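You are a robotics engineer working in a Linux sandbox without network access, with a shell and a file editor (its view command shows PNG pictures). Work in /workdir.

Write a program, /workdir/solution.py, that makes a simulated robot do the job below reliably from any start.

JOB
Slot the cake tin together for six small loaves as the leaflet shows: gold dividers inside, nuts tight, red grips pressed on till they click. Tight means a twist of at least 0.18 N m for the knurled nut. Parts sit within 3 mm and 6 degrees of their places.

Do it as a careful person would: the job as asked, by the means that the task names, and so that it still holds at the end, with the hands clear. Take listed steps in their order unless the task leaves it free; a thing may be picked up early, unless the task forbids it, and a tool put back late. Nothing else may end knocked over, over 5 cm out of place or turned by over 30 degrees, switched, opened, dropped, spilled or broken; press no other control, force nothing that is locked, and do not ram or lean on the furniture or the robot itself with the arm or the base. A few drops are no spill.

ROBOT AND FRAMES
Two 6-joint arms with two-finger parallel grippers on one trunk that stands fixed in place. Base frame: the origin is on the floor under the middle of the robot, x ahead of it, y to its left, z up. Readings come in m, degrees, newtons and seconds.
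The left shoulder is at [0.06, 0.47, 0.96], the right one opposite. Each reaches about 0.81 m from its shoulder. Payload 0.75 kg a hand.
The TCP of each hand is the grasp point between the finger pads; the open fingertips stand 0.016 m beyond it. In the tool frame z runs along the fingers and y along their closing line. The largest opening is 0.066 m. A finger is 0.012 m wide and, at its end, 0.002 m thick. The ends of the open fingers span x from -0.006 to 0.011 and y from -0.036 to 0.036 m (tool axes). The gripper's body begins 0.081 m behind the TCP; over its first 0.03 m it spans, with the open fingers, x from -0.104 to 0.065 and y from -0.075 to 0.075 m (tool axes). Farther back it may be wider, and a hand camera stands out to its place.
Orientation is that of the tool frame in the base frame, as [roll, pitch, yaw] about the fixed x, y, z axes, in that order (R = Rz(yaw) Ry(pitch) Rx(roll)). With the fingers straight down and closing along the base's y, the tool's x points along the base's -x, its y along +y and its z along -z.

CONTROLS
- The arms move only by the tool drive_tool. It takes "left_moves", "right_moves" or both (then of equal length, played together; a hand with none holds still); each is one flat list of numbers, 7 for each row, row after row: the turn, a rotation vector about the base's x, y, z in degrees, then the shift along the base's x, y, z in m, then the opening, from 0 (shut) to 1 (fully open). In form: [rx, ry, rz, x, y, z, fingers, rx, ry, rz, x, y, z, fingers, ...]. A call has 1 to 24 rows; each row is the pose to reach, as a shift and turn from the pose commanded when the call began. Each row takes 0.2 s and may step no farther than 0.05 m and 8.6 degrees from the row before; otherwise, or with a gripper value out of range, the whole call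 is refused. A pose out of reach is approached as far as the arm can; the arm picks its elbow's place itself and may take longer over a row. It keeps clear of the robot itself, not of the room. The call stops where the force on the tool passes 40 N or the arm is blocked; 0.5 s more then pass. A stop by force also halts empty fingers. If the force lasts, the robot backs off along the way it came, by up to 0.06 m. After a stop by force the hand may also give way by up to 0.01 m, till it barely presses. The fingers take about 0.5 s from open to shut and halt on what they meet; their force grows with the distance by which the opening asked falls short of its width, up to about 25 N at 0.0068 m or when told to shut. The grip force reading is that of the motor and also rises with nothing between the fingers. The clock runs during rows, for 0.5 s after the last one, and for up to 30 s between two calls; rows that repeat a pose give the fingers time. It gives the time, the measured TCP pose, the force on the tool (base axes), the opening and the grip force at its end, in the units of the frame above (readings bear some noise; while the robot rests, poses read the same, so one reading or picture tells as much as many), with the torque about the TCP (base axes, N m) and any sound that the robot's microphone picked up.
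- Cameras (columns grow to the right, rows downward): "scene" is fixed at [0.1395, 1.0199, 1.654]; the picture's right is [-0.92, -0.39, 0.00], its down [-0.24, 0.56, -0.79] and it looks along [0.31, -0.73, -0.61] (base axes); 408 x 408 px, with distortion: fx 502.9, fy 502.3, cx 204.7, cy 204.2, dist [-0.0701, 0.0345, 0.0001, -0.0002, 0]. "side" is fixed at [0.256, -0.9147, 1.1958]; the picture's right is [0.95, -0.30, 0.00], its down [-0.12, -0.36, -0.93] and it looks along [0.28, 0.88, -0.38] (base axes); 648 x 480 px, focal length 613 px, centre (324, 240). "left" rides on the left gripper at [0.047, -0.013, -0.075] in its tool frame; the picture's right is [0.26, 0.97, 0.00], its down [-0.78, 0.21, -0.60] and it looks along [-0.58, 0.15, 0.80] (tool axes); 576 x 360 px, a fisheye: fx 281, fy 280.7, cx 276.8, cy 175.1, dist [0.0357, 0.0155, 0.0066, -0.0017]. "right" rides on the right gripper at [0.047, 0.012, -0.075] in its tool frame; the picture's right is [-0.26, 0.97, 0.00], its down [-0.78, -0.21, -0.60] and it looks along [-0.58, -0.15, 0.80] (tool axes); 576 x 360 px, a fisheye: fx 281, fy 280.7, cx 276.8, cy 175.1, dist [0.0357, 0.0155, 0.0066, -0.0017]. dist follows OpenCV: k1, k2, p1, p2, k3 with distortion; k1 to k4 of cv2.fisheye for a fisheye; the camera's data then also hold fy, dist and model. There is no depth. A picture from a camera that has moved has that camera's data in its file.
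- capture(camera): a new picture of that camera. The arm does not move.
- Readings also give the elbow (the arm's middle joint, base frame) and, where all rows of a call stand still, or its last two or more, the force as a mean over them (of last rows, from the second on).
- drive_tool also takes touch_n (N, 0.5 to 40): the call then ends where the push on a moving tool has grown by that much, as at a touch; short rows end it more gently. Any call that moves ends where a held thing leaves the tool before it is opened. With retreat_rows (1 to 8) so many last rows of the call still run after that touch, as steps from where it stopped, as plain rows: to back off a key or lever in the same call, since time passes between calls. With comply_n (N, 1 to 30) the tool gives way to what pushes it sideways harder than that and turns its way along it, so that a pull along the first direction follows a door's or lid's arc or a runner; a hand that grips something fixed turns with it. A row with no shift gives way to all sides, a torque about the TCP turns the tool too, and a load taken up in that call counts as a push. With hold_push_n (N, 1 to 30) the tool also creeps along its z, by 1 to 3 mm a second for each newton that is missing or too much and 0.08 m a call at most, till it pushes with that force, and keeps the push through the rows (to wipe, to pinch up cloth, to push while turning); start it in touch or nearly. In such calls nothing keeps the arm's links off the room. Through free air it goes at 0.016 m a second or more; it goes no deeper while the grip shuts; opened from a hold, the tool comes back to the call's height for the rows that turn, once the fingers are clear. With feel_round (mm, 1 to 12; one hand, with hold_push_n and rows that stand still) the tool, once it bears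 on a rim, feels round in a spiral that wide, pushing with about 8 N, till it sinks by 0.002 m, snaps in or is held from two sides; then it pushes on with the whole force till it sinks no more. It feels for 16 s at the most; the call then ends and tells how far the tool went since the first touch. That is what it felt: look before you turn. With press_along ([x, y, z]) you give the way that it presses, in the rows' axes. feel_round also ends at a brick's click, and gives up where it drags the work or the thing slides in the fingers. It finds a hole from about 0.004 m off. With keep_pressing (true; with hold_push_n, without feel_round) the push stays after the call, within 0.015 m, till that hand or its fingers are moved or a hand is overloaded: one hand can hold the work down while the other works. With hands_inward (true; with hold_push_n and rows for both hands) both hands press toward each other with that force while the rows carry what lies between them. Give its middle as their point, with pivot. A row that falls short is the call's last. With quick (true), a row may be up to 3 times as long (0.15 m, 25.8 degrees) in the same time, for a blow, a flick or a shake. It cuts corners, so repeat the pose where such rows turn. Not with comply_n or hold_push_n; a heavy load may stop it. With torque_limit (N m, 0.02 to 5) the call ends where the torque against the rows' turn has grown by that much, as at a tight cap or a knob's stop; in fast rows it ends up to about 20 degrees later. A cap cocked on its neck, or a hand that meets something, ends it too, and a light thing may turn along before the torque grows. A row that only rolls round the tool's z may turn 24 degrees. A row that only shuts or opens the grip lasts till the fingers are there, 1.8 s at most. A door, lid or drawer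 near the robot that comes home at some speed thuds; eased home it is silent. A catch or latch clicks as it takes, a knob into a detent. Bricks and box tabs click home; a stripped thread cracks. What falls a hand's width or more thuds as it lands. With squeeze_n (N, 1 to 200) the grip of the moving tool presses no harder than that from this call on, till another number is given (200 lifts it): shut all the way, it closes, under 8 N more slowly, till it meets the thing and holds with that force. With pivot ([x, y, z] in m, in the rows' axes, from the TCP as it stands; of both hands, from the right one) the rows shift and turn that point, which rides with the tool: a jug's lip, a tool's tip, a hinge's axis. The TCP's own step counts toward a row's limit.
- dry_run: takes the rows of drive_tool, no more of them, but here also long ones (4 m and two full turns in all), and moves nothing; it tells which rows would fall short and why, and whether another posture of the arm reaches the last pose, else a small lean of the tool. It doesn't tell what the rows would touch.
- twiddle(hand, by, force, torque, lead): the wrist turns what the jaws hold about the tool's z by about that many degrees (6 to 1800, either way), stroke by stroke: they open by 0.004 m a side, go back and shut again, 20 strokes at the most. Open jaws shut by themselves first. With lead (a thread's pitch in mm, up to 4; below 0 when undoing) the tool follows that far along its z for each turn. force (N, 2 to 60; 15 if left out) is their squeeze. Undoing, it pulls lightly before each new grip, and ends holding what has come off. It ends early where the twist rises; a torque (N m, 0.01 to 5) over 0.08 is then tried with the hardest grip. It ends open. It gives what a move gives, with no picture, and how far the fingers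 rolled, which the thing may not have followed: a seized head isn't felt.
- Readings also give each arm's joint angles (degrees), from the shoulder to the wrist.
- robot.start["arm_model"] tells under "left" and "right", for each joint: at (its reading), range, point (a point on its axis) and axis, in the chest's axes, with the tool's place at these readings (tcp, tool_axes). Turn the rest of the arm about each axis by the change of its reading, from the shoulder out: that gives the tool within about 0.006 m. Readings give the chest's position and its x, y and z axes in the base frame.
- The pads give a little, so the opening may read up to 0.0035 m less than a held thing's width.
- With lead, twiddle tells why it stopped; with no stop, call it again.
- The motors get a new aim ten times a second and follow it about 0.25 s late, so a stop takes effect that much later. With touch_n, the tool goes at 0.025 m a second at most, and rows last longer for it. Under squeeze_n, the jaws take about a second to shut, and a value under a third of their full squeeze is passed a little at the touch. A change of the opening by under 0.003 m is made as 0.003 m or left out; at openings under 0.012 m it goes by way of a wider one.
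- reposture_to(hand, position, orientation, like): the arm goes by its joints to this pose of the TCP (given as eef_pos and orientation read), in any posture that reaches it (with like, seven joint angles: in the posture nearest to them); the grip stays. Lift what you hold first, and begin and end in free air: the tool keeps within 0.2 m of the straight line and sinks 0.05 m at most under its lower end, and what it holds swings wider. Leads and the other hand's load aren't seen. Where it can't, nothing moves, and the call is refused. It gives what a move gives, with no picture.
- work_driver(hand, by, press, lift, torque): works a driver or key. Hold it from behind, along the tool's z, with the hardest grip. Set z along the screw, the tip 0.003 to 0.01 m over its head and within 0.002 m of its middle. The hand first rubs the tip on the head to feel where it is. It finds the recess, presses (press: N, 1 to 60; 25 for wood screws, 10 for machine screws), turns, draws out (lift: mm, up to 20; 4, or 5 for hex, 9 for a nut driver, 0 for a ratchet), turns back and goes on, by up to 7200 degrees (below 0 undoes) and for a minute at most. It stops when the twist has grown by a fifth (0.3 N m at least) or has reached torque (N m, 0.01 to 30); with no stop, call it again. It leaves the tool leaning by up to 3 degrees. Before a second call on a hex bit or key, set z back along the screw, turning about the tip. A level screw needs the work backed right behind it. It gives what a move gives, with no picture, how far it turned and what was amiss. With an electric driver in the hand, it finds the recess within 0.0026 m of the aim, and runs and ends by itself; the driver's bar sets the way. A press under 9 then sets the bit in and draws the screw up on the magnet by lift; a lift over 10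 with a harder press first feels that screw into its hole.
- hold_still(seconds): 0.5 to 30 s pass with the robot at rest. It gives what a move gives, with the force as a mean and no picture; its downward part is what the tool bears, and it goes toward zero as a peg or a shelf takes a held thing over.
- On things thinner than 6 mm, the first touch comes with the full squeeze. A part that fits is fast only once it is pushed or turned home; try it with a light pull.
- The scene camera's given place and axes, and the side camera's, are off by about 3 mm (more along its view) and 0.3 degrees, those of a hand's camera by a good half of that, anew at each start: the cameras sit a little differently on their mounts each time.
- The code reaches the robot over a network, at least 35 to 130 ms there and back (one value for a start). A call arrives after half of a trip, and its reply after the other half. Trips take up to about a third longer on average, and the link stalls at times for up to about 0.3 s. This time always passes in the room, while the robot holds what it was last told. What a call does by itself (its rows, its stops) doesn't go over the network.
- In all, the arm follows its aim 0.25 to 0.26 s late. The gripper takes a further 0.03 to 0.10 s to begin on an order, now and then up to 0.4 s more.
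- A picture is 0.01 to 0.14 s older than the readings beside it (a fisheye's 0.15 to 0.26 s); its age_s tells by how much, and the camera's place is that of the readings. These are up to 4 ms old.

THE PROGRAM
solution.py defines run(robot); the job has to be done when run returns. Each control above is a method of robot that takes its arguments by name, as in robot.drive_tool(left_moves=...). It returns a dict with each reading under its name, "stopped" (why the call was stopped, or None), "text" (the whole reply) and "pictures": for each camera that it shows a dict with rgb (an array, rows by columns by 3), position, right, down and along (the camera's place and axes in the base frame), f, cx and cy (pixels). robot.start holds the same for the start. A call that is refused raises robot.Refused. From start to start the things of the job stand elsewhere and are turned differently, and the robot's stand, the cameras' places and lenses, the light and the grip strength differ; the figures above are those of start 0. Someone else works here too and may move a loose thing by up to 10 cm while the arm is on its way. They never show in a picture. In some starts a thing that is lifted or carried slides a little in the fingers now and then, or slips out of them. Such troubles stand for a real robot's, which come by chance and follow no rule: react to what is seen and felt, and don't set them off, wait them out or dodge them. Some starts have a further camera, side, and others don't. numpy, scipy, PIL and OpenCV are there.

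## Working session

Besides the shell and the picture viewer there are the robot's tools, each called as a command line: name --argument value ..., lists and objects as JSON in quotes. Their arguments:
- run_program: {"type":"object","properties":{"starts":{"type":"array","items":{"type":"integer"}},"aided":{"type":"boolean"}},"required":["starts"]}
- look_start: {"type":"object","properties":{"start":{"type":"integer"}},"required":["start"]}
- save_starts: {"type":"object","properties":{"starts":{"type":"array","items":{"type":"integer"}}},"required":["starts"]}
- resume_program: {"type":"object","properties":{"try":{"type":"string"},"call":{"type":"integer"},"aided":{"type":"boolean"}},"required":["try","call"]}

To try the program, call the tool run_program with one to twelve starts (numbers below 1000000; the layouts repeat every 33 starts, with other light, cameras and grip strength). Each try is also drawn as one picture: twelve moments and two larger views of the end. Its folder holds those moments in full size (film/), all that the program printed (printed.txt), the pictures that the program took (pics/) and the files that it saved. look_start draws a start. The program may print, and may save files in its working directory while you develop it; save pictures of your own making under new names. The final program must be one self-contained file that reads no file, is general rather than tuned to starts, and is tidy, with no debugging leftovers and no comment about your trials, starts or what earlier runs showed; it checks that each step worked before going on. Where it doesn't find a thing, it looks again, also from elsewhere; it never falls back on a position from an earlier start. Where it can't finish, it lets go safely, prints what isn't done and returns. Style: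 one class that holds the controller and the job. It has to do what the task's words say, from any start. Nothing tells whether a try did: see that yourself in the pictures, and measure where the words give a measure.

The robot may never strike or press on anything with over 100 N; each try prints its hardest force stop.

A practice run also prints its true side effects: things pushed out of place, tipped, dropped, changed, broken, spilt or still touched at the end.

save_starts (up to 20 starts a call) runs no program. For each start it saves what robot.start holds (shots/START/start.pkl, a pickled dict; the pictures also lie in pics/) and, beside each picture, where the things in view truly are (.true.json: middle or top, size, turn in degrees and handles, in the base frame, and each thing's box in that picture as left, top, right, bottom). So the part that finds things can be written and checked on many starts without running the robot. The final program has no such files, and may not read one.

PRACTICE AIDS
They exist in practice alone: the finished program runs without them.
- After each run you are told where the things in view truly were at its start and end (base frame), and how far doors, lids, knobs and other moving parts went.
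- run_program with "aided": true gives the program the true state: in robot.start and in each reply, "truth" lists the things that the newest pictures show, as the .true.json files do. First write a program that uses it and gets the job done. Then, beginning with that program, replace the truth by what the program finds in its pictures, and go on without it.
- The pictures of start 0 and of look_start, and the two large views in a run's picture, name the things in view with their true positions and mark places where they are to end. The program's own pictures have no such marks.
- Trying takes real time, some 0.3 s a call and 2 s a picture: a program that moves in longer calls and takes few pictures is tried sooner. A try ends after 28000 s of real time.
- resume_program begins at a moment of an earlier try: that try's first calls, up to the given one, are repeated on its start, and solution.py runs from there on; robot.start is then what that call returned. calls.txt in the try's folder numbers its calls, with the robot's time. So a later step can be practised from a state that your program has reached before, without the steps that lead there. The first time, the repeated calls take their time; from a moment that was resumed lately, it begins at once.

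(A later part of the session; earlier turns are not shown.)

```bash
cd /workdir; cat > truthutil.py <<'E'
import json,glob,os
def truth(s):
    T={}
    for f in glob.glob(f'/workdir/shots/{s}/pics/*.true.json'):
        for t in json.load(open(f))['things']:
            T[(t['name'],tuple(t['centre']))]=t
    return [T[k] for k in sorted(T)]
E
python3 - <<'E'
from truthutil import *
import pickle
for s in range(40):
    T=truth(s)
    d=pickle.load(open(f'shots/{s}/start.pkl','rb'))
    def f(n): return [ (t['centre'][0],t['centre'][1],t['yaw']) for t in T if t['name']==n]
    print(s,'side' in d['pictures'],'plate',f('tin floor plate'),[t['foot_top_z'][0] for t in T if t['name']=='tin floor plate'],'mid',f('middle divider'),'cross',f('cross divider'), 'nut tilt',[t['tilt'] for t in T if t['name']=='knurled nut'],'grip',[t['tilt'] for t in T if t['name']=='tin grip'], set(t['name'] for t in T)-{'tin floor plate','middle divider','cross divider','knurled nut','tin grip','end wall','side wall','small wall stand','large wall stand'})
E
```

```text
0 True plate [(0.54, -0.076, -91.0)] [0.74] mid [(0.62, 0.23, -90.0)] cross [(0.528, -0.451, -1.0), (0.531, -0.331, -1.0)] nut tilt [0, 40, 0, 0] grip [115, 0] set()
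1 True plate [(0.519, -0.034, -93.0)] [0.74] mid [(0.624, 0.275, -91.0)] cross [(0.544, -0.416, -4.0), (0.553, -0.296, -4.0)] nut tilt [0, 0, 0, 0] grip [90, 90] set()
2 True plate [(0.555, -0.012, -93.0)] [0.74] mid [(0.62, 0.28, -90.0)] cross [(0.527, -0.281, 3.0), (0.534, -0.401, 3.0)] nut tilt [0, 0, 0, 0] grip [90, 90] set()
3 True plate [(0.476, -0.025, -87.0)] [0.74] mid [(0.57, 0.28, -90.0)] cross [(0.503, -0.403, -1.0), (0.505, -0.283, -1.0)] nut tilt [0, 0, 0, 0] grip [90, 90] set()
4 True plate [(0.375, 0.033, 91.0)] [0.74] mid [(0.52, 0.33, -90.0)] cross [(0.455, -0.357, -1.0), (0.457, -0.237, -1.0)] nut tilt [25, 0, 0, 0] grip [90, 90] set()
5 True plate [(0.566, -0.005, -85.0)] [0.74] mid [(0.62, 0.28, -90.0)] cross [(0.531, -0.414, -8.0), (0.547, -0.295, -8.0)] nut tilt [0, 0, 0, 0] grip [90, 90] set()
6 True plate [(0.565, 0.023, -89.0)] [0.74] mid [(0.62, 0.33, -90.0)] cross [(0.547, -0.354, -3.0), (0.554, -0.234, -3.0)] nut tilt [32, 0, 0, 0] grip [90, 90] set()
7 True plate [(0.441, -0.068, 7.0)] [0.74] mid [(0.57, 0.23, -90.0)] cross [(0.474, -0.462, -4.0), (0.482, -0.343, -4.0)] nut tilt [25, 0, 0, 0] grip [68, 90] set()
8 True plate [(0.596, -0.021, -94.0)] [0.74] mid [(0.67, 0.28, -90.0)] cross [(0.609, -0.281, 1.0), (0.611, -0.401, 1.0)] nut tilt [22, 36, 0, 0] grip [90, 0] set()
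9 True plate [(0.442, -0.07, 83.0)] [0.74] mid [(0.57, 0.23, -90.0)] cross [(0.487, -0.336, 1.0), (0.49, -0.455, 1.0)] nut tilt [0, 0, 31, 0] grip [90, 0] {'checked tea towel'}
10 True plate [(0.523, 0.029, -83.0)] [0.74] mid [(0.62, 0.33, -90.0)] cross [(0.524, -0.356, -3.0), (0.53, -0.236, -3.0)] nut tilt [23, 0, 0, 0] grip [90, 90] set()
11 True plate [(0.523, 0.042, -97.0)] [0.74] mid [(0.57, 0.33, -90.0)] cross [(0.488, -0.241, 1.0), (0.49, -0.361, 1.0)] nut tilt [26, 32, 0, 0] grip [91, 90] set()
12 True plate [(0.523, -0.067, 177.0)] [0.74] mid [(0.57, 0.23, -90.0)] cross [(0.486, -0.456, -3.0), (0.492, -0.336, -3.0)] nut tilt [32, 0, 0, 0] grip [90, 180] set()
13 True plate [(0.584, -0.109, -92.0)] [0.74] mid [(0.67, 0.18, -90.0)] cross [(0.581, -0.506, -4.0), (0.589, -0.386, -4.0)] nut tilt [0, 0, 0, 0] grip [90, 0] set()
14 True plate [(0.455, -0.038, -86.0)] [0.74] mid [(0.52, 0.28, -90.0)] cross [(0.448, -0.292, 1.0), (0.451, -0.412, 1.0)] nut tilt [34, 0, 0, 0] grip [90, 0] set()
15 True plate [(0.548, -0.017, -83.0)] [0.74] mid [(0.623, 0.27, -90.0)] cross [(0.551, -0.282, 2.0), (0.555, -0.402, 2.0)] nut tilt [0, 0, 0, 0] grip [0, 90] set()
16 True plate [(0.544, 0.035, -97.0)] [0.74] mid [(0.62, 0.33, -90.0)] cross [(0.543, -0.355, -2.0), (0.547, -0.235, -2.0)] nut tilt [33, 0, 0, 0] grip [90, 0] set()
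17 True plate [(0.478, -0.022, -88.0)] [0.74] mid [(0.57, 0.28, -90.0)] cross [(0.491, -0.413, 0.0), (0.491, -0.293, 0.0)] nut tilt [23, 0, 0, 0] grip [98, 90] set()
18 True plate [(0.435, -0.059, -90.0)] [0.74] mid [(0.517, 0.223, -94.0)] cross [(0.448, -0.449, -1.0), (0.45, -0.329, -1.0)] nut tilt [34, 0, 0, 0] grip [90, 90] set()
19 True plate [(0.577, -0.008, -95.0)] [0.74] mid [(0.67, 0.28, -90.0)] cross [(0.582, -0.289, 11.0), (0.604, -0.407, 11.0)] nut tilt [27, 0, 0, 0] grip [90, 90] set()
20 True plate [(0.55, -0.018, -91.0)] [0.74] mid [(0.622, 0.275, -88.0)] cross [(0.535, -0.41, -3.0), (0.54, -0.29, -3.0)] nut tilt [31, 0, 0, 0] grip [90, 90] set()
21 True plate [(0.54, 0.022, -89.0)] [0.74] mid [(0.62, 0.33, -90.0)] cross [(0.529, -0.363, -3.0), (0.536, -0.244, -3.0)] nut tilt [0, 0, 0, 0] grip [90, 90] set()
22 True plate [(0.568, -0.127, -89.0)] [0.74] mid [(0.62, 0.18, -90.0)] cross [(0.544, -0.386, 4.0), (0.552, -0.506, 4.0)] nut tilt [0, 0, 0, 22] grip [90, 90] set()
23 True plate [(0.517, -0.058, -90.0)] [0.74] mid [(0.575, 0.228, -92.0)] cross [(0.51, -0.327, 1.0), (0.512, -0.447, 1.0)] nut tilt [33, 0, 36, 0] grip [90, 90] set()
24 True plate [(0.531, 0.099, -86.0)] [0.74] mid [(0.62, 0.38, -90.0)] cross [(0.535, -0.192, 7.0), (0.549, -0.311, 7.0)] nut tilt [22, 0, 0, 0] grip [90, 90] set()
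25 True plate [(0.531, 0.032, -98.0)] [0.74] mid [(0.62, 0.33, -90.0)] cross [(0.522, -0.245, 2.0), (0.527, -0.365, 2.0)] nut tilt [20, 0, 0, 0] grip [90, 86] set()
26 True plate [(0.491, 0.024, -89.0)] [0.74] mid [(0.569, 0.327, -90.0)] cross [(0.479, -0.349, -3.0), (0.486, -0.23, -3.0)] nut tilt [32, 0, 0, 0] grip [90, 90] set()
27 True plate [(0.576, -0.065, -90.0)] [0.74] mid [(0.62, 0.23, -90.0)] cross [(0.551, -0.333, 2.0), (0.555, -0.453, 2.0)] nut tilt [0, 0, 0, 0] grip [88, 90] set()
28 True plate [(0.611, -0.026, -86.0)] [0.74] mid [(0.67, 0.28, -90.0)] cross [(0.592, -0.292, 7.0), (0.606, -0.412, 7.0)] nut tilt [0, 0, 0, 0] grip [90, 90] set()
29 True plate [(0.554, 0.008, -89.0)] [0.74] mid [(0.62, 0.28, -90.0)] cross [(0.518, -0.398, -1.0), (0.52, -0.278, -1.0)] nut tilt [21, 0, 0, 0] grip [90, 90] set()
30 True plate [(0.458, -0.1, -90.0)] [0.74] mid [(0.522, 0.224, -89.0)] cross [(0.451, -0.465, 0.0), (0.451, -0.345, 0.0)] nut tilt [20, 0, 0, 0] grip [90, 90] set()
31 True plate [(0.382, -0.068, 172.0)] [0.74] mid [(0.52, 0.23, -90.0)] cross [(0.435, -0.449, 0.0), (0.435, -0.329, 0.0)] nut tilt [23, 0, 0, 0] grip [90, 81] set()
32 True plate [(0.503, -0.046, -88.0)] [0.74] mid [(0.57, 0.28, -90.0)] cross [(0.504, -0.414, -1.0), (0.506, -0.294, -1.0)] nut tilt [0, 23, 0, 24] grip [90, 90] set()
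33 True plate [(0.54, -0.076, -91.0)] [0.74] mid [(0.62, 0.23, -90.0)] cross [(0.528, -0.451, -1.0), (0.531, -0.331, -1.0)] nut tilt [0, 40, 0, 0] grip [115, 0] set()
34 True plate [(0.519, -0.034, -93.0)] [0.74] mid [(0.624, 0.275, -91.0)] cross [(0.544, -0.416, -4.0), (0.553, -0.296, -4.0)] nut tilt [0, 0, 0, 0] grip [90, 90] set()
35 True plate [(0.555, -0.012, -93.0)] [0.74] mid [(0.62, 0.28, -90.0)] cross [(0.527, -0.281, 3.0), (0.534, -0.4, 3.0)] nut tilt [0, 0, 0, 0] grip [90, 90] set()
36 True plate [(0.476, -0.026, -87.0)] [0.74] mid [(0.57, 0.28, -90.0)] cross [(0.503, -0.403, -1.0), (0.505, -0.283, -1.0)] nut tilt [0, 0, 0, 0] grip [90, 90] set()
37 True plate [(0.375, 0.034, 91.0)] [0.74] mid [(0.52, 0.33, -90.0)] cross [(0.455, -0.357, -1.0), (0.457, -0.237, -1.0)] nut tilt [25, 0, 0, 0] grip [90, 90] set()
38 True plate [(0.566, -0.005, -85.0)] [0.74] mid [(0.62, 0.28, -90.0)] cross [(0.531, -0.414, -8.0), (0.547, -0.295, -8.0)] nut tilt [0, 0, 0, 0] grip [90, 90] set()
39 True plate [(0.565, 0.023, -89.0)] [0.74] mid [(0.62, 0.33, -90.0)] cross [(0.547, -0.354, -3.0), (0.554, -0.234, -3.0)] nut tilt [32, 0, 0, 0] grip [90, 90] set()
```

```bash
cd /workdir; python3 - <<'E'
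import cv2,numpy as np
def mont(ims,c):
    h=max(i.shape[0] for i in ims); w=max(i.shape[1] for i in ims)
    r=(len(ims)+c-1)//c
    M=np.zeros((r*h,c*w,3),np.uint8)
    for k,i in enumerate(ims):
        M[k//c*h:k//c*h+i.shape[0],k%c*w:k%c*w+i.shape[1]]=i
    return M
ims=[]
for s in range(1,13):
    im=cv2.imread(f'shots/{s}/pics/000_scene.png'); cv2.putText(im,str(s),(5,20),0,0.7,(0,0,255),2); ims.append(im)
print([i.shape for i in ims])
cv2.imwrite('v/a.png',mont(ims,4))
ims=[]
for s in [1,4,7,9,12,31]:
    im=cv2.imread(f'shots/{s}/pics/000_side.png'); cv2.putText(im,str(s),(5,20),0,0.7,(0,0,255),2); ims.append(im)
cv2.imwrite('v/b.png',mont(ims,3))
import pickle
for s in range(40):
    d=pickle.load(open(f'shots/{s}/start.pkl','rb'))
    p=d['pictures']
    print(s,np.round(p['scene']['position'],2),round(p['scene']['f']),p['scene']['rgb'].shape[:2],np.round(p['side']['position'],2),round(p['side']['f']),p['side']['rgb'].shape[:2],p['left']['f'],p['left']['rgb'].shape[:2],d['chest position'],d['left_eef_pos'],d['right_eef_pos'])
E
```

```text
[(408, 408, 3), (408, 408, 3), (408, 408, 3), (408, 408, 3), (408, 408, 3), (408, 408, 3), (408, 408, 3), (408, 408, 3), (408, 408, 3), (408, 408, 3), (408, 408, 3), (408, 408, 3)]
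0 [0.14 1.02 1.65] 503 (408, 408) [ 0.26 -0.91  1.2 ] 613 (480, 648) 281.0 (360, 576) [0.0001, 0.0001, 0.9598] [0.3339, 0.251, 1.087] [0.2797, -0.0685, 1.0431]
1 [0.16 0.47 1.68] 358 (408, 408) [ 0.15 -0.77  1.3 ] 567 (480, 648) 281.0 (360, 576) [0.0002, -0.0, 0.9599] [0.3384, 0.245, 1.0653] [0.2865, -0.0304, 1.0634]
2 [0.09 0.74 1.59] 353 (408, 408) [ 0.6  -0.86  1.33] 570 (480, 648) 281.0 (360, 576) [-0.0002, 0.0001, 0.9599] [0.3564, 0.3289, 1.005] [0.3504, -0.0359, 0.9721]
3 [0.11 0.66 1.6 ] 352 (408, 408) [ 0.01 -0.78  1.2 ] 555 (480, 648) 281.0 (360, 576) [-0.0001, -0.0002, 0.9601] [0.3813, 0.3272, 1.016] [0.2812, -0.0584, 1.0491]
4 [-0.    0.79  1.93] 482 (408, 408) [ 0.22 -0.79  1.25] 566 (480, 648) 281.0 (360, 576) [-0.0001, 0.0001, 0.96] [0.3717, 0.3384, 1.0542] [0.2879, 0.0138, 0.9727]
5 [ 0.01 -0.56  1.95] 458 (408, 408) [ 0.12 -0.78  1.2 ] 573 (480, 648) 281.0 (360, 576) [-0.0001, -0.0, 0.9599] [0.3855, 0.2495, 1.0079] [0.3418, -0.0857, 1.0145]
6 [0.07 0.83 2.02] 471 (408, 408) [-0.12  1.25  1.29] 659 (480, 648) 281.0 (360, 576) [0.0001, 0.0002, 0.9601] [0.3071, 0.3263, 1.0393] [0.3909, -0.614, 0.9639]
7 [ 0.11 -0.75  1.42] 394 (408, 408) [-0.44  1.35  1.35] 659 (480, 648) 281.0 (360, 576) [-0.0, -0.0, 0.9601] [0.3937, 0.2378, 1.0004] [0.2858, -0.0336, 1.0525]
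8 [0.37 0.5  1.76] 310 (408, 408) [0.26 0.87 1.12] 573 (480, 648) 281.0 (360, 576) [0.0001, -0.0001, 0.9601] [0.3084, 0.1736, 1.0883] [0.3678, -0.6588, 0.964]
9 [0.93 0.3  1.68] 331 (408, 408) [ 0.17 -1.24  1.22] 659 (480, 648) 281.0 (360, 576) [-0.0001, 0.0001, 0.9599] [0.4412, 0.3004, 0.9969] [0.3475, -0.0547, 0.9733]
10 [-0.15 -0.78  1.97] 496 (408, 408) [-0.04 -0.95  1.17] 659 (480, 648) 281.0 (360, 576) [-0.0001, 0.0001, 0.96] [0.3871, 0.2785, 1.0118] [0.3873, -0.6218, 0.9618]
11 [-0.12 -0.6   1.88] 454 (408, 408) [0.02 1.19 1.35] 659 (480, 648) 281.0 (360, 576) [-0.0, -0.0002, 0.9601] [0.4331, 0.3849, 1.0793] [0.3527, -0.0164, 1.0033]
12 [0.2  0.51 1.71] 327 (408, 408) [0.14 1.23 1.23] 659 (480, 648) 281.0 (360, 576) [-0.0001, -0.0, 0.9599] [0.3284, 0.2581, 1.0476] [0.2837, -0.0503, 1.0609]
13 [ 0.92 -1.07  1.73] 503 (408, 408) [ 0.09 -1.27  1.16] 659 (480, 648) 281.0 (360, 576) [-0.0001, -0.0, 0.9599] [0.3125, 0.7296, 1.0254] [0.3943, -0.1343, 0.9734]
14 [0.87 1.04 1.66] 503 (408, 408) [-0.34 -1.34  1.57] 659 (480, 648) 281.0 (360, 576) [-0.0002, 0.0001, 0.96] [0.411, 0.3972, 1.0947] [0.3517, -0.0112, 0.9724]
15 [0.18 0.57 1.62] 355 (408, 408) [-0.03 -1.1   1.28] 659 (480, 648) 281.0 (360, 576) [-0.0, 0.0, 0.9601] [0.3582, 0.2153, 1.0546] [0.3423, -0.0822, 1.017]
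16 [0.35 0.84 1.57] 362 (408, 408) [ 0.2  -0.8   1.29] 619 (480, 648) 281.0 (360, 576) [-0.0001, -0.0001, 0.96] [0.3624, 0.275, 1.0256] [0.3516, -0.0154, 0.9717]
17 [ 0.19 -0.74  1.42] 381 (408, 408) [0.01 0.82 1.18] 568 (480, 648) 281.0 (360, 576) [0.0, -0.0, 0.9599] [0.388, 0.2411, 1.0282] [0.3456, -0.0661, 0.9724]
18 [0.25 0.59 1.67] 378 (408, 408) [ 0.06 -0.93  1.21] 633 (480, 648) 281.0 (360, 576) [0.0001, -0.0, 0.9599] [0.3052, 0.1788, 1.0882] [0.271, -0.099, 1.0639]
19 [0.14 0.45 1.76] 392 (408, 408) [0.2  0.89 1.2 ] 554 (480, 648) 281.0 (360, 576) [0.0, 0.0, 0.9601] [0.3613, 0.2099, 1.0451] [0.3674, -0.6599, 0.9635]
20 [-0.03  1.1   1.55] 503 (408, 408) [ 0.17 -0.83  1.28] 595 (480, 648) 281.0 (360, 576) [-0.0, 0.0001, 0.96] [0.3745, 0.2892, 1.0073] [0.351, -0.0274, 1.0114]
21 [ 0.09 -0.56  1.78] 403 (408, 408) [0.23 0.92 1.12] 610 (480, 648) 281.0 (360, 576) [-0.0001, 0.0001, 0.96] [0.4273, 0.4191, 1.094] [0.3852, -0.6266, 0.9595]
22 [0.94 0.31 1.65] 338 (408, 408) [ 0.13 -1.31  1.12] 659 (480, 648) 281.0 (360, 576) [-0.0002, -0.0, 0.9601] [0.3177, 0.1539, 1.0633] [0.3144, -0.1603, 1.0813]
23 [ 0.47 -0.73  1.57] 381 (408, 408) [0.16 0.85 1.18] 630 (480, 648) 281.0 (360, 576) [0.0001, 0.0002, 0.96] [0.3676, 0.1975, 1.0053] [0.3415, -0.0843, 0.9986]
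24 [-0.06 -0.43  1.75] 353 (408, 408) [0.29 0.94 1.22] 554 (480, 648) 281.0 (360, 576) [-0.0001, -0.0, 0.96] [0.3964, 0.3835, 1.0948] [0.3991, -0.5969, 1.0275]
25 [ 0.29 -0.72  1.45] 386 (408, 408) [-0.09  0.86  1.21] 659 (480, 648) 281.0 (360, 576) [-0.0002, -0.0001, 0.96] [0.3337, 0.2524, 1.0804] [0.2885, -0.0168, 1.0536]
26 [-0.19 -0.61  1.88] 503 (408, 408) [0.17 1.27 1.37] 659 (480, 648) 281.0 (360, 576) [0.0001, -0.0, 0.96] [0.3767, 0.2947, 1.0304] [0.2856, -0.0416, 1.0551]
27 [0.06 0.78 1.94] 503 (408, 408) [ 0.19 -0.94  1.09] 602 (480, 648) 281.0 (360, 576) [0.0, 0.0, 0.9602] [0.3721, 0.1882, 1.0007] [0.3267, -0.1326, 1.0218]
28 [ 0.33 -0.55  1.66] 362 (408, 408) [0.29 0.94 1.17] 587 (480, 648) 281.0 (360, 576) [0.0002, -0.0, 0.9599] [0.4085, 0.3112, 1.0047] [0.3436, -0.0788, 0.9959]
29 [ 0.23 -0.18  1.85] 330 (408, 408) [ 0.29 -0.85  1.27] 582 (480, 648) 281.0 (360, 576) [0.0, -0.0, 0.9601] [0.451, 0.3916, 1.0226] [0.3419, -0.0839, 0.9727]
30 [0.08 0.92 1.76] 503 (408, 408) [ 0.17 -0.95  1.16] 637 (480, 648) 281.0 (360, 576) [-0.0002, 0.0001, 0.96] [0.3789, 0.2603, 1.0802] [0.2805, -0.0676, 1.0557]
31 [ 0.19 -0.82  1.41] 367 (408, 408) [ 0.06 -1.57  1.53] 659 (480, 648) 281.0 (360, 576) [0.0001, 0.0002, 0.96] [0.3021, 0.1833, 1.0712] [0.3519, -0.0255, 1.0143]
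32 [0.17 0.73 1.98] 464 (408, 408) [0.19 0.86 1.29] 573 (480, 648) 281.0 (360, 576) [0.0001, 0.0001, 0.9601] [0.3657, 0.2976, 1.0888] [0.2831, -0.0557, 1.0651]
33 [ 0.19 -0.81  1.39] 390 (408, 408) [-0.46  1.24  1.59] 659 (480, 648) 281.0 (360, 576) [-0.0, 0.0001, 0.96] [0.3553, 0.2187, 1.0344] [0.2782, -0.0751, 1.0606]
34 [ 0.28 -0.27  1.8 ] 351 (408, 408) [0.23 0.86 1.25] 518 (480, 648) 281.0 (360, 576) [-0.0, -0.0, 0.9601] [0.4449, 0.294, 1.0158] [0.3403, -0.0877, 0.9731]
35 [0.12 1.2  1.59] 503 (408, 408) [ 0.09 -0.88  1.08] 659 (480, 648) 281.0 (360, 576) [0.0, 0.0, 0.96] [0.4428, 0.3143, 1.0075] [0.3449, -0.0704, 1.0089]
36 [-0.11  0.91  1.76] 503 (408, 408) [ 0.03 -0.79  1.22] 564 (480, 648) 281.0 (360, 576) [0.0001, 0.0001, 0.9598] [0.3166, 0.2732, 1.0876] [0.3434, -0.074, 1.0054]
37 [-0.2   0.85  1.78] 503 (408, 408) [0.17 0.92 1.27] 529 (480, 648) 281.0 (360, 576) [0.0001, 0.0, 0.96] [0.434, 0.4092, 1.0591] [0.3526, -0.0014, 0.9721]
38 [0.24 0.5  1.63] 364 (408, 408) [ 0.23 -0.85  1.15] 583 (480, 648) 281.0 (360, 576) [0.0001, 0.0001, 0.9602] [0.3055, 0.1785, 1.0692] [0.3482, -0.0492, 0.9723]
39 [0.   0.33 2.17] 488 (408, 408) [ 0.31 -0.85  1.16] 624 (480, 648) 281.0 (360, 576) [-0.0, 0.0001, 0.96] [0.3362, 0.3322, 1.0103] [0.351, -0.0198, 0.9722]
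```

View /workdir/v/a.png

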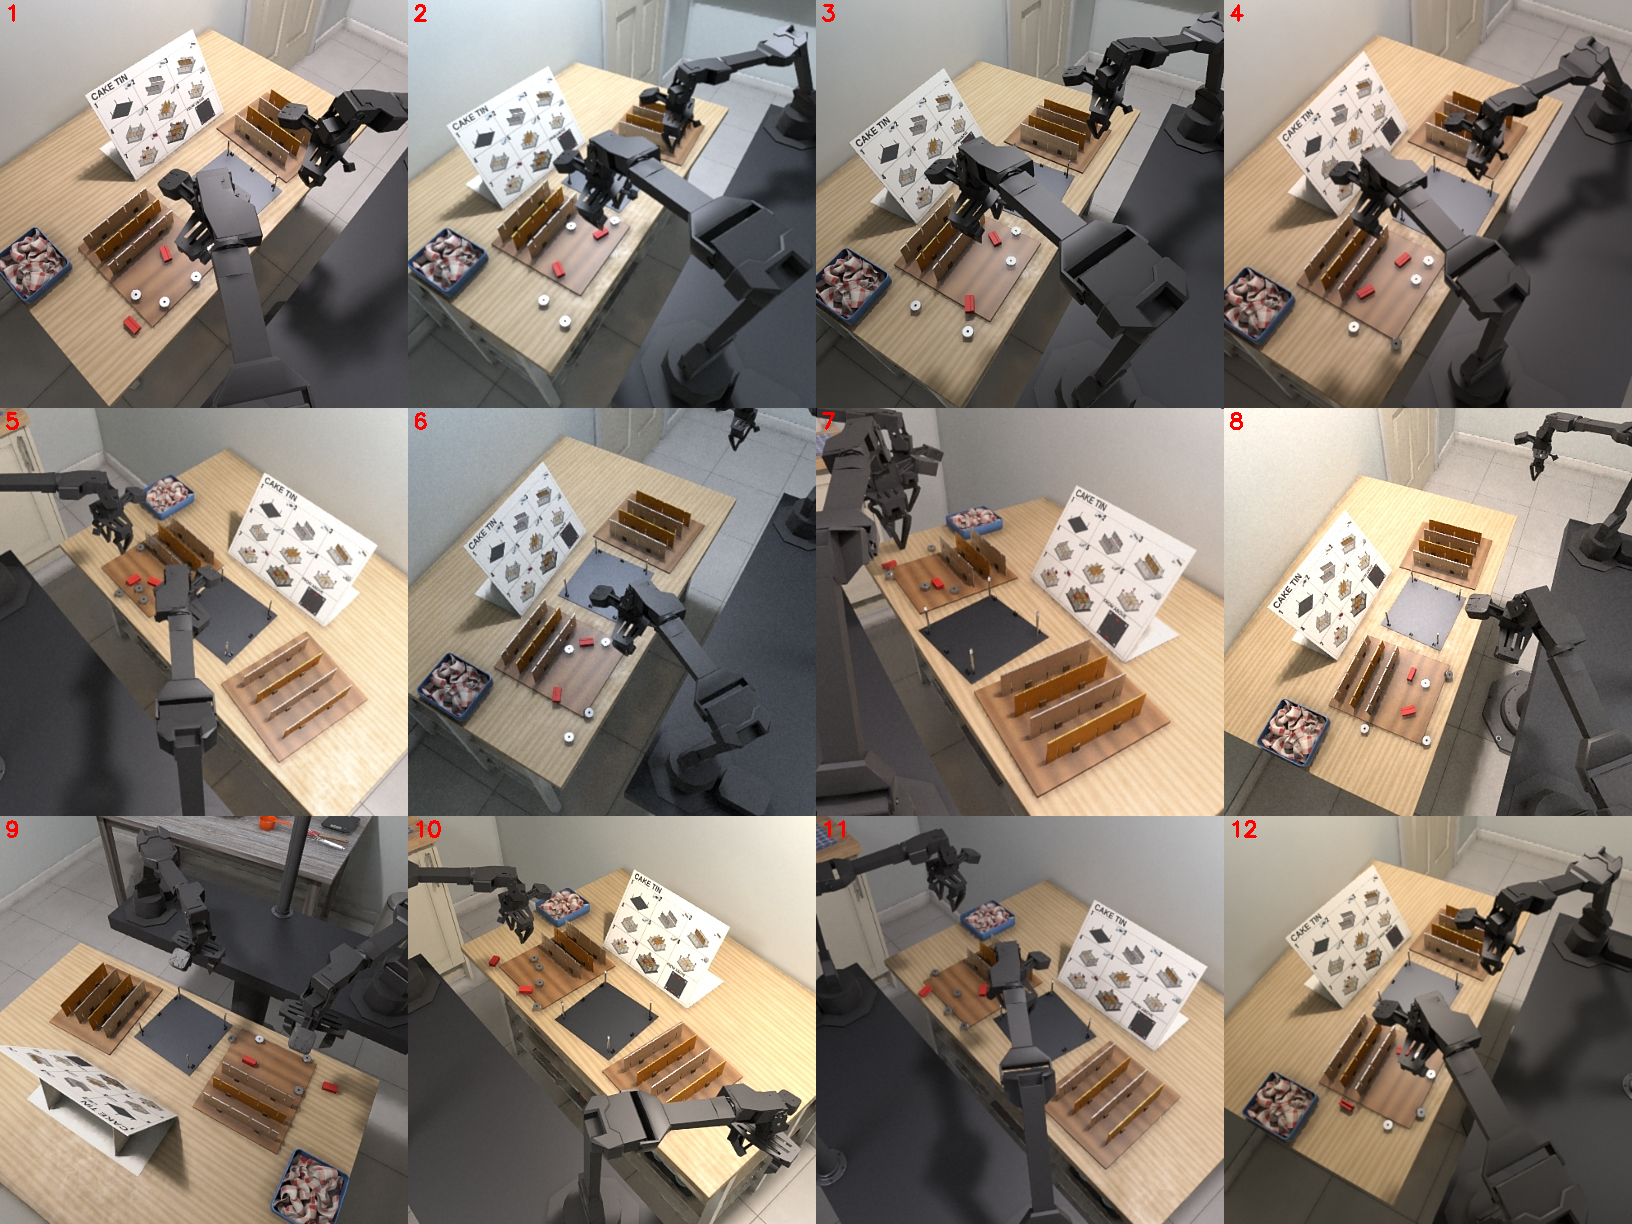

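View /workdir/v/b.png

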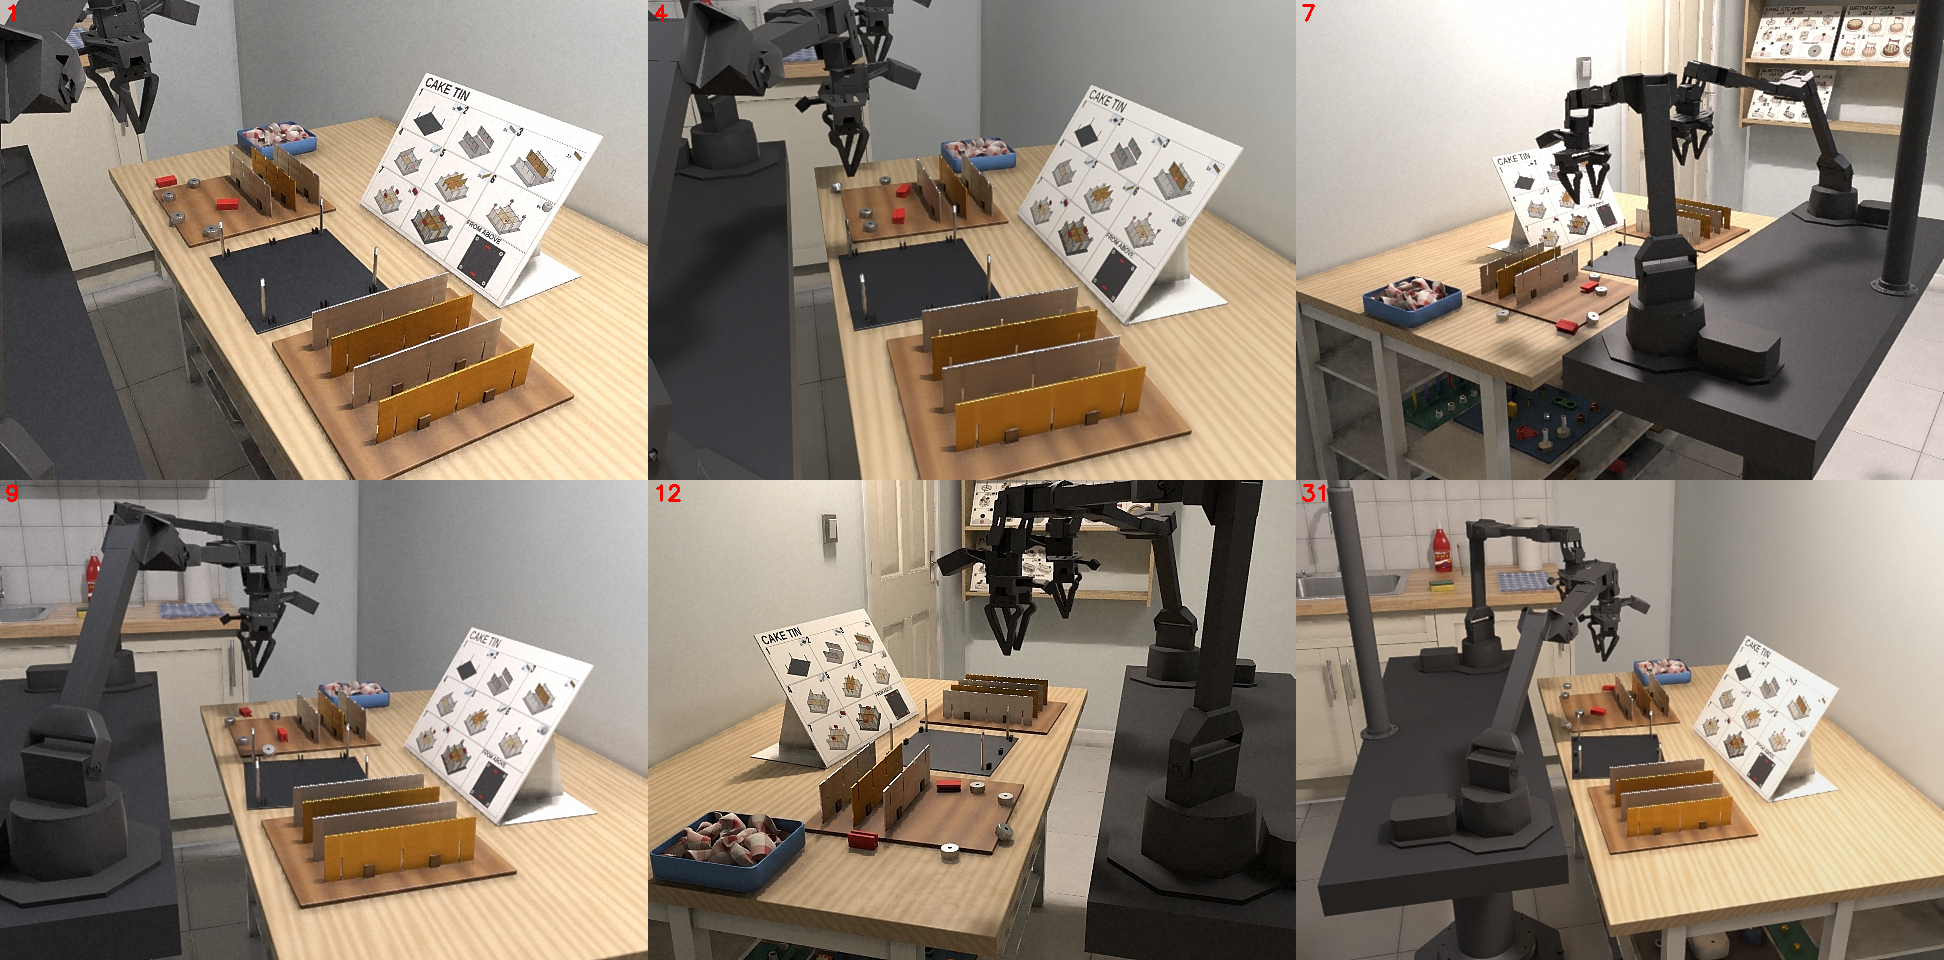

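```bash
cd /workdir; cat > kin.py <<'E'
import numpy as np, pickle
from scipy.spatial.transform import Rotation as Rot
def rv(v): return Rot.from_rotvec(v).as_matrix()
def lg(R): return Rot.from_matrix(R).as_rotvec()
def T_(R=None,p=None):
    T=np.eye(4)
    if R is not None: T[:3,:3]=R
    if p is not None: T[:3,3]=p
    return T
def rpy(o): return Rot.from_euler('xyz',o,degrees=True).as_matrix()
def tool_R(heading,tilt):
    """fingers down, leaning so that they point towards heading (deg) by tilt (deg)"""
    D=np.diag([-1.,1,-1])
    return rv([0,0,np.radians(heading)])@rv([0,-np.radians(tilt),0])@D
E
cat > solution.py <<'E'
import numpy as np, pickle, time
from scipy.spatial.transform import Rotation as Rot
def rv(v): return Rot.from_rotvec(v).as_matrix()
def lg(R): return Rot.from_matrix(R).as_rotvec()
def rpy(o): return Rot.from_euler('xyz',o,degrees=True).as_matrix()
def tool_R(heading,tilt):
    D=np.diag([-1.,1,-1])
    return rv([0,0,np.radians(heading)])@rv([0,-np.radians(tilt),0])@D
class C:
    def __init__(s,robot):
        s.r=robot; s.last=robot.start
        s.cmd={h:(rpy(s.last[h+'_orientation']),np.array(s.last[h+'_eef_pos'])) for h in('left','right')}
        s.log=[]
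    def go(s,h,p,R,g=1.0,**k):
        R0,p0=s.cmd[h]; d=np.array(p)-p0; w=np.degrees(lg(R@R0.T))
        n=int(max(np.linalg.norm(d)/0.04,np.linalg.norm(w)/7.5))+1
        rows=[]
        for i in range(1,n+1): rows+=list(w*i/n)+list(d*i/n)+[g]
        rows+=rows[-7:]
        t=time.time()
        s.last=s.r.drive_tool(**{h+'_moves':[float(x) for x in rows]},**k)
        s.cmd[h]=(R,np.array(p))
        print('go',h,np.round(p,3),'->',s.last[h+'_eef_pos'],'rot err',np.round(np.degrees(lg(rpy(s.last[h+'_orientation'])@R.T)),1),s.last[h+'_joint angles'],s.last['stopped'],list(s.last['pictures']),round(time.time()-t,2))
    def pic(s,c):
        t=time.time()
        r=s.r.capture(camera=c); s.log.append(r); print('pic',c,round(time.time()-t,2))
def run(robot):
    c=C(robot)
    print([k for k in dir(robot) if not k.startswith('_')])
    c.go('left',[0.36,0.25,1.0],tool_R(0,0))
    print(c.last['text']); print(list(c.last))
    c.pic('left'); print(c.log[-1]['text'])
    c.go('left',[0.42,0.22,0.84],tool_R(0,0)); c.pic('left')
    c.go('left',[0.47,0.20,0.80],tool_R(0,0)); c.pic('left')
    c.go('left',[0.47,0.23,0.82],tool_R(0,20)); c.pic('left')
    c.go('left',[0.42,0.28,0.84],tool_R(-60,0)); c.pic('left')
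    c.go('left',[0.37,0.38,0.81],tool_R(-90,0)); c.pic('left')
    c.go('left',[0.36,0.35,1.0],tool_R(0,0))
    c.go('right',[0.42,-0.08,0.95],tool_R(0,0)); c.pic('right')
    c.go('right',[0.46,-0.08,0.86],tool_R(0,0)); c.pic('right')
    c.go('right',[0.58,-0.08,0.92],tool_R(0,30)); c.pic('right')
    c.go('right',[0.64,-0.10,0.88],tool_R(0,40)); c.pic('right')
    c.go('right',[0.50,-0.12,0.95],tool_R(45,10))
    c.go('right',[0.52,-0.09,0.83],tool_R(60,15)); c.pic('right')
    c.go('right',[0.50,-0.02,0.80],tool_R(70,25)); c.pic('right')
    c.go('right',[0.50,-0.12,0.95],tool_R(45,10))
    c.go('right',[0.40,-0.36,0.95],tool_R(0,0)); c.pic('right')
    c.go('right',[0.52,-0.50,0.86],tool_R(90,10)); c.pic('right')
    r=robot.dry_run(right_moves=[0,0,0,0.3,0.3,0,1]); print(r['text']); print({k:v for k,v in r.items() if k not in('text','pictures')})
    c.pic('scene'); c.pic('side')
    pickle.dump(c.log,open('log.pkl','wb'))
E
```

```text
(no output)
```

run_program --starts '[0]' --aided true

```text
start 0: the program ran to its end; ended at 33 s after 34 calls; force stops 0; side effects: none; picture: runs/003_start0/film.png
truly, at the start (base frame, m): tin floor plate middle [0.54, -0.076, 0.782], turned -91.0 degrees; side wall middle [0.565, 0.23, 0.783], turned -90.0 degrees; side wall middle [0.675, 0.23, 0.783], turned -90.0 degrees; middle divider middle [0.62, 0.23, 0.783], turned -90.0 degrees; end wall middle [0.532, -0.271, 0.783], turned -1.0 degrees; end wall middle [0.529, -0.391, 0.783], turned -1.0 degrees; cross divider middle [0.531, -0.331, 0.783], turned -1.0 degrees; cross divider middle [0.528, -0.451, 0.783], turned -1.0 degrees; knurled nut middle [0.488, 0.23, 0.755], turned 71.0 degrees; knurled nut middle [0.477, 0.395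, 0.747], turned 113.0 degrees; knurled nut middle [0.425, 0.197, 0.755], turned -90.0 degrees; knurled nut middle [0.438, 0.09, 0.754], turned -119.0 degrees; tin grip middle [0.372, 0.348, 0.752], turned -99.0 degrees; tin grip middle [0.493, 0.175, 0.759], turned -90.0 degrees; small wall stand middle [0.545, 0.23, 0.754], turned -90.0 degrees
truly, at the end (base frame, m): tin floor plate middle [0.54, -0.076, 0.782], turned -91.0 degrees; side wall middle [0.565, 0.23, 0.783], turned -90.0 degrees; side wall middle [0.675, 0.23, 0.783], turned -90.0 degrees; middle divider middle [0.62, 0.23, 0.783], turned -90.0 degrees; end wall middle [0.532, -0.271, 0.783], turned -1.0 degrees; end wall middle [0.529, -0.391, 0.783], turned -1.0 degrees; cross divider middle [0.531, -0.331, 0.783], turned -1.0 degrees; cross divider middle [0.528, -0.451, 0.783], turned -1.0 degrees; knurled nut middle [0.488, 0.23, 0.755], turned 71.0 degrees; knurled nut middle [0.477, 0.395, 0.747], turned 113.0 degrees; knurled nut middle [0.425, 0.197, 0.755], turned -90.0 degrees; knurled nut middle [0.438, 0.09, 0.754], turned -119.0 degrees; tin grip middle [0.372, 0.348, 0.752], turned -99.0 degrees; tin grip middle [0.493, 0.175, 0.759], turned -90.0 degrees; large wall stand middle [0.53, -0.361, 0.754], turned -91.0 degrees; small wall stand middle [0.545, 0.23, 0.754], turned -90.0 degrees
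e)
{'stopped': None, 'right hand would fall short': 'row 1 (row 1: the arm is stretched; short by 0.241 m and 0.0 degrees; no clear posture reaches the last pose from here)', 'truth': [{'name': 'tin floor plate', 'centre': [0.54, -0.076, 0.782], 'size': [0.24, 0.24, 0.084], 'yaw': -91.0, 'tilt': 0, 'foot_top_z': [0.74, 0.824]}, {'name': 'side wall', 'centre': [0.565, 0.23, 0.783], 'size': [0.228, 0.002, 0.07], 'yaw': -90.0, 'tilt': 0, 'foot_top_z': [0.748, 0.818]}, {'name': 'side wall', 'centre': [0.675, 0.23, 0.783], 'size': [0.228, 0.002, 0.07], 'yaw': -90.0, 'tilt': 0, 'foot_top_z': [0.748, 0.818]}, {'name': 'middle divider', 'centre': [0.62, 0.23, 0.783], 'size': [0.228, 0.002, 0.07], 'yaw': -90.0, 'tilt': 0, 'foot_top_z': [0.748, 0.818]}, {'name': 'end wall', 'centre': [0.532, -0.271, 0.783], 'size': [0.228, 0.002, 0.07], 'yaw': -1.0, 'tilt': 0, 'foot_top_z': [0.748, 0.818]}, {'name': 'end wall', 'centre': [0.529, -0.391, 0.783], 'size': [0.228, 0.002, 0.07], 'yaw': -1.0, 'tilt': 0, 'foot_top_z': [0.748, 0.818]}, {'name': 'cross divider', 'centre': [0.531, -0.331, 0.783], 'size': [0.228, 0.002, 0.07], 'yaw': -1.0, 'tilt': 0, 'foot_top_z': [0.748, 0.818]}, {'name': 'cross divider', 'centre': [0.528, -0.451, 0.783], 'size': [0.228, 0.002, 0.07], 'yaw': -1.0, 'tilt': 0, 'foot_top_z': [0.748, 0.818]}, {'name': 'knurled nut', 'centre': [0.488, 0.23, 0.755], 'size': [0.027, 0.027, 0.015], 'yaw': 71.0, 'tilt': 0, 'foot_top_z': [0.748, 0.763]}, {'name': 'knurled nut', 'centre': [0.477, 0.395, 0.747], 'size': [0.027, 0.027, 0.015], 'yaw': 113.0, 'tilt': 0, 'foot_top_z': [0.74, 0.755]}, {'name': 'knurled nut', 'centre': [0.425, 0.197, 0.755], 'size': [0.027, 0.027, 0.015], 'yaw': -90.0, 'tilt': 0, 'foot_top_z': [0.748, 0.763]}, {'name': 'knurled nut', 'centre': [0.438, 0.09,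 0.754], 'size': [0.027, 0.027, 0.015], 'yaw': -119.0, 'tilt': 40, 'foot_top_z': [0.737, 0.771]}, {'name': 'tin grip', 'centre': [0.372, 0.348, 0.752], 'size': [0.044, 0.016, 0.023], 'yaw': -99.0, 'tilt': 115, 'foot_top_z': [0.74, 0.764]}, {'name': 'tin grip', 'centre': [0.493, 0.175, 0.759], 'size': [0.044, 0.016, 0.023], 'yaw': -90.0, 'tilt': 0, 'foot_top_z': [0.748, 0.771]}, {'name': 'large wall stand', 'centre': [0.53, -0.361, 0.754], 'size': [0.27, 0.32, 0.028], 'yaw': -91.0, 'tilt': 0, 'foot_top_z': [0.74, 0.768]}, {'name': 'small wall stand', 'centre': [0.545, 0.23, 0.754], 'size': [0.27, 0.32, 0.028], 'yaw': -90.0, 'tilt': 0, 'foot_top_z': [0.74, 0.768]}]}
pic scene 0.4
pic side 0.5
```

```bash
cd /workdir/runs/003_start0; ls . pics film | head -80 | tr '\n' ' '; echo; cut -c1-260 printed.txt | head -90; head -5 calls.txt | cut -c1-300
```

```text
.: calls.txt film film.png log.pkl pics printed.txt solution.py  film: 00_0s.png 01_6s.png 02_6s.png 03_14s.png 04_20s.png 05_20s.png 06_25s.png 07_25s.png 08_33s.png 09_33s.png 10_33s.png 11_33s.png  pics: 000_left.json 000_left.png 000_right.json 000_right.png 000_scene.json 000_scene.png 000_side.json 000_side.png 002_left.json 002_left.png 004_left.json 004_left.png 006_left.json 006_left.png 009_left.json 009_left.png 011_left.json 011_left.png 013_left.json 013_left.png 017_right.json 017_right.png 019_right.json 019_right.png 021_right.json 021_right.png 024_right.json 024_right.png 027_right.json 027_right.png 030_right.json 030_right.png 033_right.json 033_right.png 036_right.json 036_right.png 038_scene.json 038_scene.png 039_side.json 039_side.png 
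['Refused', 'start']
go left [0.36 0.25 1.  ] -> [0.3583, 0.2495, 1.0033] rot err [-0.2 -0.1  0.1] [36.4, 3.0, 0.0, 97.3, 0.1, 79.5, 36.4] None [] 1.13
clock: 1.4
left_eef_pos: [0.3583, 0.2495, 1.0033]
left_orientation: [-179.8, 0.1, -179.9]
left_ft_force: [0.8, -0.4, 2.6]
left_wrist_torque: [0.06, 0.13, 0.01]
left_finger_gap: 0.0659
left_grip_force: 0.0
left_joint angles: [36.4, 3.0, 0.0, 97.3, 0.1, 79.5, 36.4]
left_elbow: [0.12, 0.4252, 1.257]
right_eef_pos: [0.2797, -0.0682, 1.0428]
right_orientation: [-179.3, -0.5, -179.7]
right_ft_force: [0.7, 0.4, 0.6]
right_wrist_torque: [-0.04, -0.03, -0.03]
right_finger_gap: 0.0659
right_grip_force: 0.0
right_joint angles: [61.3, 20.8, 0.0, 64.8, 0.1, 95.3, 60.9]
right_elbow: [0.138, -0.3281, 1.2189]
left joints allow a turn about the tool's z of: [210.0, -130.0]
chest position: [0.0001, 0.0001, 0.9598]
chest axes: [[1.0, 0.0, 0.0], [0.0, 1.0, 0.0], [0.0, 0.0, 1.0]]
['stopped', 'text', 'clock', 'left_eef_pos', 'left_orientation', 'left_ft_force', 'left_wrist_torque', 'left_finger_gap', 'left_grip_force', 'left_joint angles', 'left_elbow', 'right_eef_pos', 'right_orientation', 'right_ft_force', 'right_wrist_torque', 'right
pic left 0.77
taken
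go left [0.42 0.22 0.84] -> [0.4129, 0.2227, 0.8389] rot err [0.2 0.4 0.1] [35.0, 25.5, 0.0, 98.2, 0.1, 56.8, 34.9] None [] 1.47
pic left 0.68
go left [0.47 0.2  0.8 ] -> [0.4644, 0.2013, 0.7986] rot err [-0.   0.1  0.1] [33.6, 38.2, 0.0, 84.2, 0.1, 57.8, 33.5] None [] 0.96
pic left 0.62
go left [0.47 0.23 0.82] -> [0.4668, 0.2339, 0.811] rot err [0.8 1.1 0.2] [34.9, 27.6, 0.0, 103.7, -19.9, 35.0, 49.9] None [] 1.27
pic left 0.75
go left [0.42 0.28 0.84] -> [0.4122, 0.2835, 0.8313] rot err [0. 2. 0.] [27.4, 22.2, 0.0, 105.8, 1.1, 53.8, -33.2] None [] 1.96
pic left 0.65
go left [0.37 0.38 0.81] -> [0.3667, 0.3797, 0.8072] rot err [-0.2  2.1  0.2] [16.0, 14.4, 0.0, 125.3, 1.1, 42.3, -74.7] None [] 1.4
pic left 0.67
go left [0.36 0.35 1.  ] -> [0.3574, 0.3509, 0.9931] rot err [ 0.   1.1 -0.1] [21.6, -5.1, 0.0, 108.8, 0.4, 77.4, 21.3] None [] 2.36
go right [ 0.42 -0.08  0.95] -> [0.418, -0.0835, 0.9501] rot err [-0.4  0.6 -0.3] [47.1, 37.3, 0.0, 55.1, 0.2, 88.3, 47.3] None [] 1.63
pic right 0.66
go right [ 0.46 -0.08  0.86] -> [0.4557, -0.0841, 0.8595] rot err [-0.4  0.7 -0.1] [44.2, 47.5, 0.0, 53.9, 0.3, 79.4, 44.2] None [] 1.03
pic right 0.65
go right [ 0.58 -0.08  0.92] -> [0.5772, -0.0806, 0.9167] rot err [0.1 0.9 0.4] [42.7, 51.7, 0.0, 39.8, -20.6, 67.5, 46.6] None [] 1.44
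pic right 0.64
go right [ 0.64 -0.1   0.88] -> [0.6391, -0.104, 0.8809] rot err [0.3 0.5 0.5] [38.9, 56.7, 0.0, 41.0, -29.3, 53.2, 50.2] None [] 1.07
pic right 0.97
go right [ 0.5  -0.12  0.95] -> [0.4969, -0.1223, 0.9348] rot err [-0.6  2.5  0.2] [37.7, 38.5, 0.0, 56.3, 2.3, 77.7, -7.8] None [] 2.07
go right [ 0.52 -0.09  0.83] -> [0.5142, -0.0935, 0.8277] rot err [-0.2  2.   0.2] [37.4, 48.1, 0.0, 60.3, 7.9, 59.8, -25.9] None [] 1.39
pic right 0.87
go right [ 0.5  -0.02  0.8 ] -> [0.4932, -0.0225, 0.7954] rot err [-0.4  1.8  0.5] [41.9, 53.0, 0.0, 59.6, 17.0, 48.0, -37.5] None [] 0.98
pic right 1.2
go right [ 0.5  -0.12  0.95] -> [0.4956, -0.1223, 0.9319] rot err [-0.6  2.7  0.1] [37.7, 38.4, 0.0, 57.1, 2.5, 77.1, -7.8] None [] 1.51
go right [ 0.4  -0.36  0.95] -> [0.4008, -0.3587, 0.9491] rot err [0.8 0.7 0.5] [17.5, 3.9, 0.0, 106.9, 1.1, 69.7, 16.7] None [] 1.63
pic right 0.69
go right [ 0.52 -0.5   0.86] -> [0.5149, -0.4984, 0.8616] rot err [0.6 2.  0.1] [-8.0, 29.2, 0.0, 87.5, 11.0, 67.1, -102.6] None [] 2.73
pic right 0.85
right hand would fall short: row 1 (row 1: the arm is stretched; short by 0.241 m and 0.0 degrees; no clear posture reaches the last pose from here)
{'stopped': None, 'right hand would fall short': 'row 1 (row 1: the arm is stretched; short by 0.241 m and 0.0 degrees; no clear posture reaches the last pose from here)', 'truth': [{'name': 'tin floor plate', 'centre': [0.54, -0.076, 0.782], 'size': [0.24, 0.
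pic scene 0.4
pic side 0.5
1 1.4 s drive_tool
2 1.4 s capture
3 3.2 s drive_tool
4 3.3 s capture
5 4.5 s drive_tool
```

```bash
cd /workdir; cat > mont.py <<'E'
import cv2,numpy as np,sys,glob
def mont(ims,c):
    h=max(i.shape[0] for i in ims); w=max(i.shape[1] for i in ims)
    r=(len(ims)+c-1)//c
    M=np.zeros((r*h,c*w,3),np.uint8)
    for k,i in enumerate(ims):
        M[k//c*h:k//c*h+i.shape[0],k%c*w:k%c*w+i.shape[1]]=i
    return M
if __name__=='__main__':
    out,c,sc=sys.argv[1],int(sys.argv[2]),float(sys.argv[3])
    ims=[]
    for f in sys.argv[4:]:
        im=cv2.imread(f); im=cv2.resize(im,None,fx=sc,fy=sc,interpolation=cv2.INTER_CUBIC if sc>1 else cv2.INTER_AREA)
        cv2.putText(im,f.split('/')[-1][:-4],(3,14),0,0.5,(0,255,0),1); ims.append(im)
    cv2.imwrite(out,mont(ims,c))
E
P=runs/003_start0/pics; python3 mont.py v/a.png 2 1.5 $P/002_left.png $P/004_left.png $P/006_left.png $P/009_left.png $P/011_left.png $P/013_left.png;  python3 mont.py v/b.png 2 1.5 $P/017_right.png $P/019_right.png $P/024_right.png $P/027_right.png $P/030_right.png $P/036_right.png
```

```text
(no output)
```

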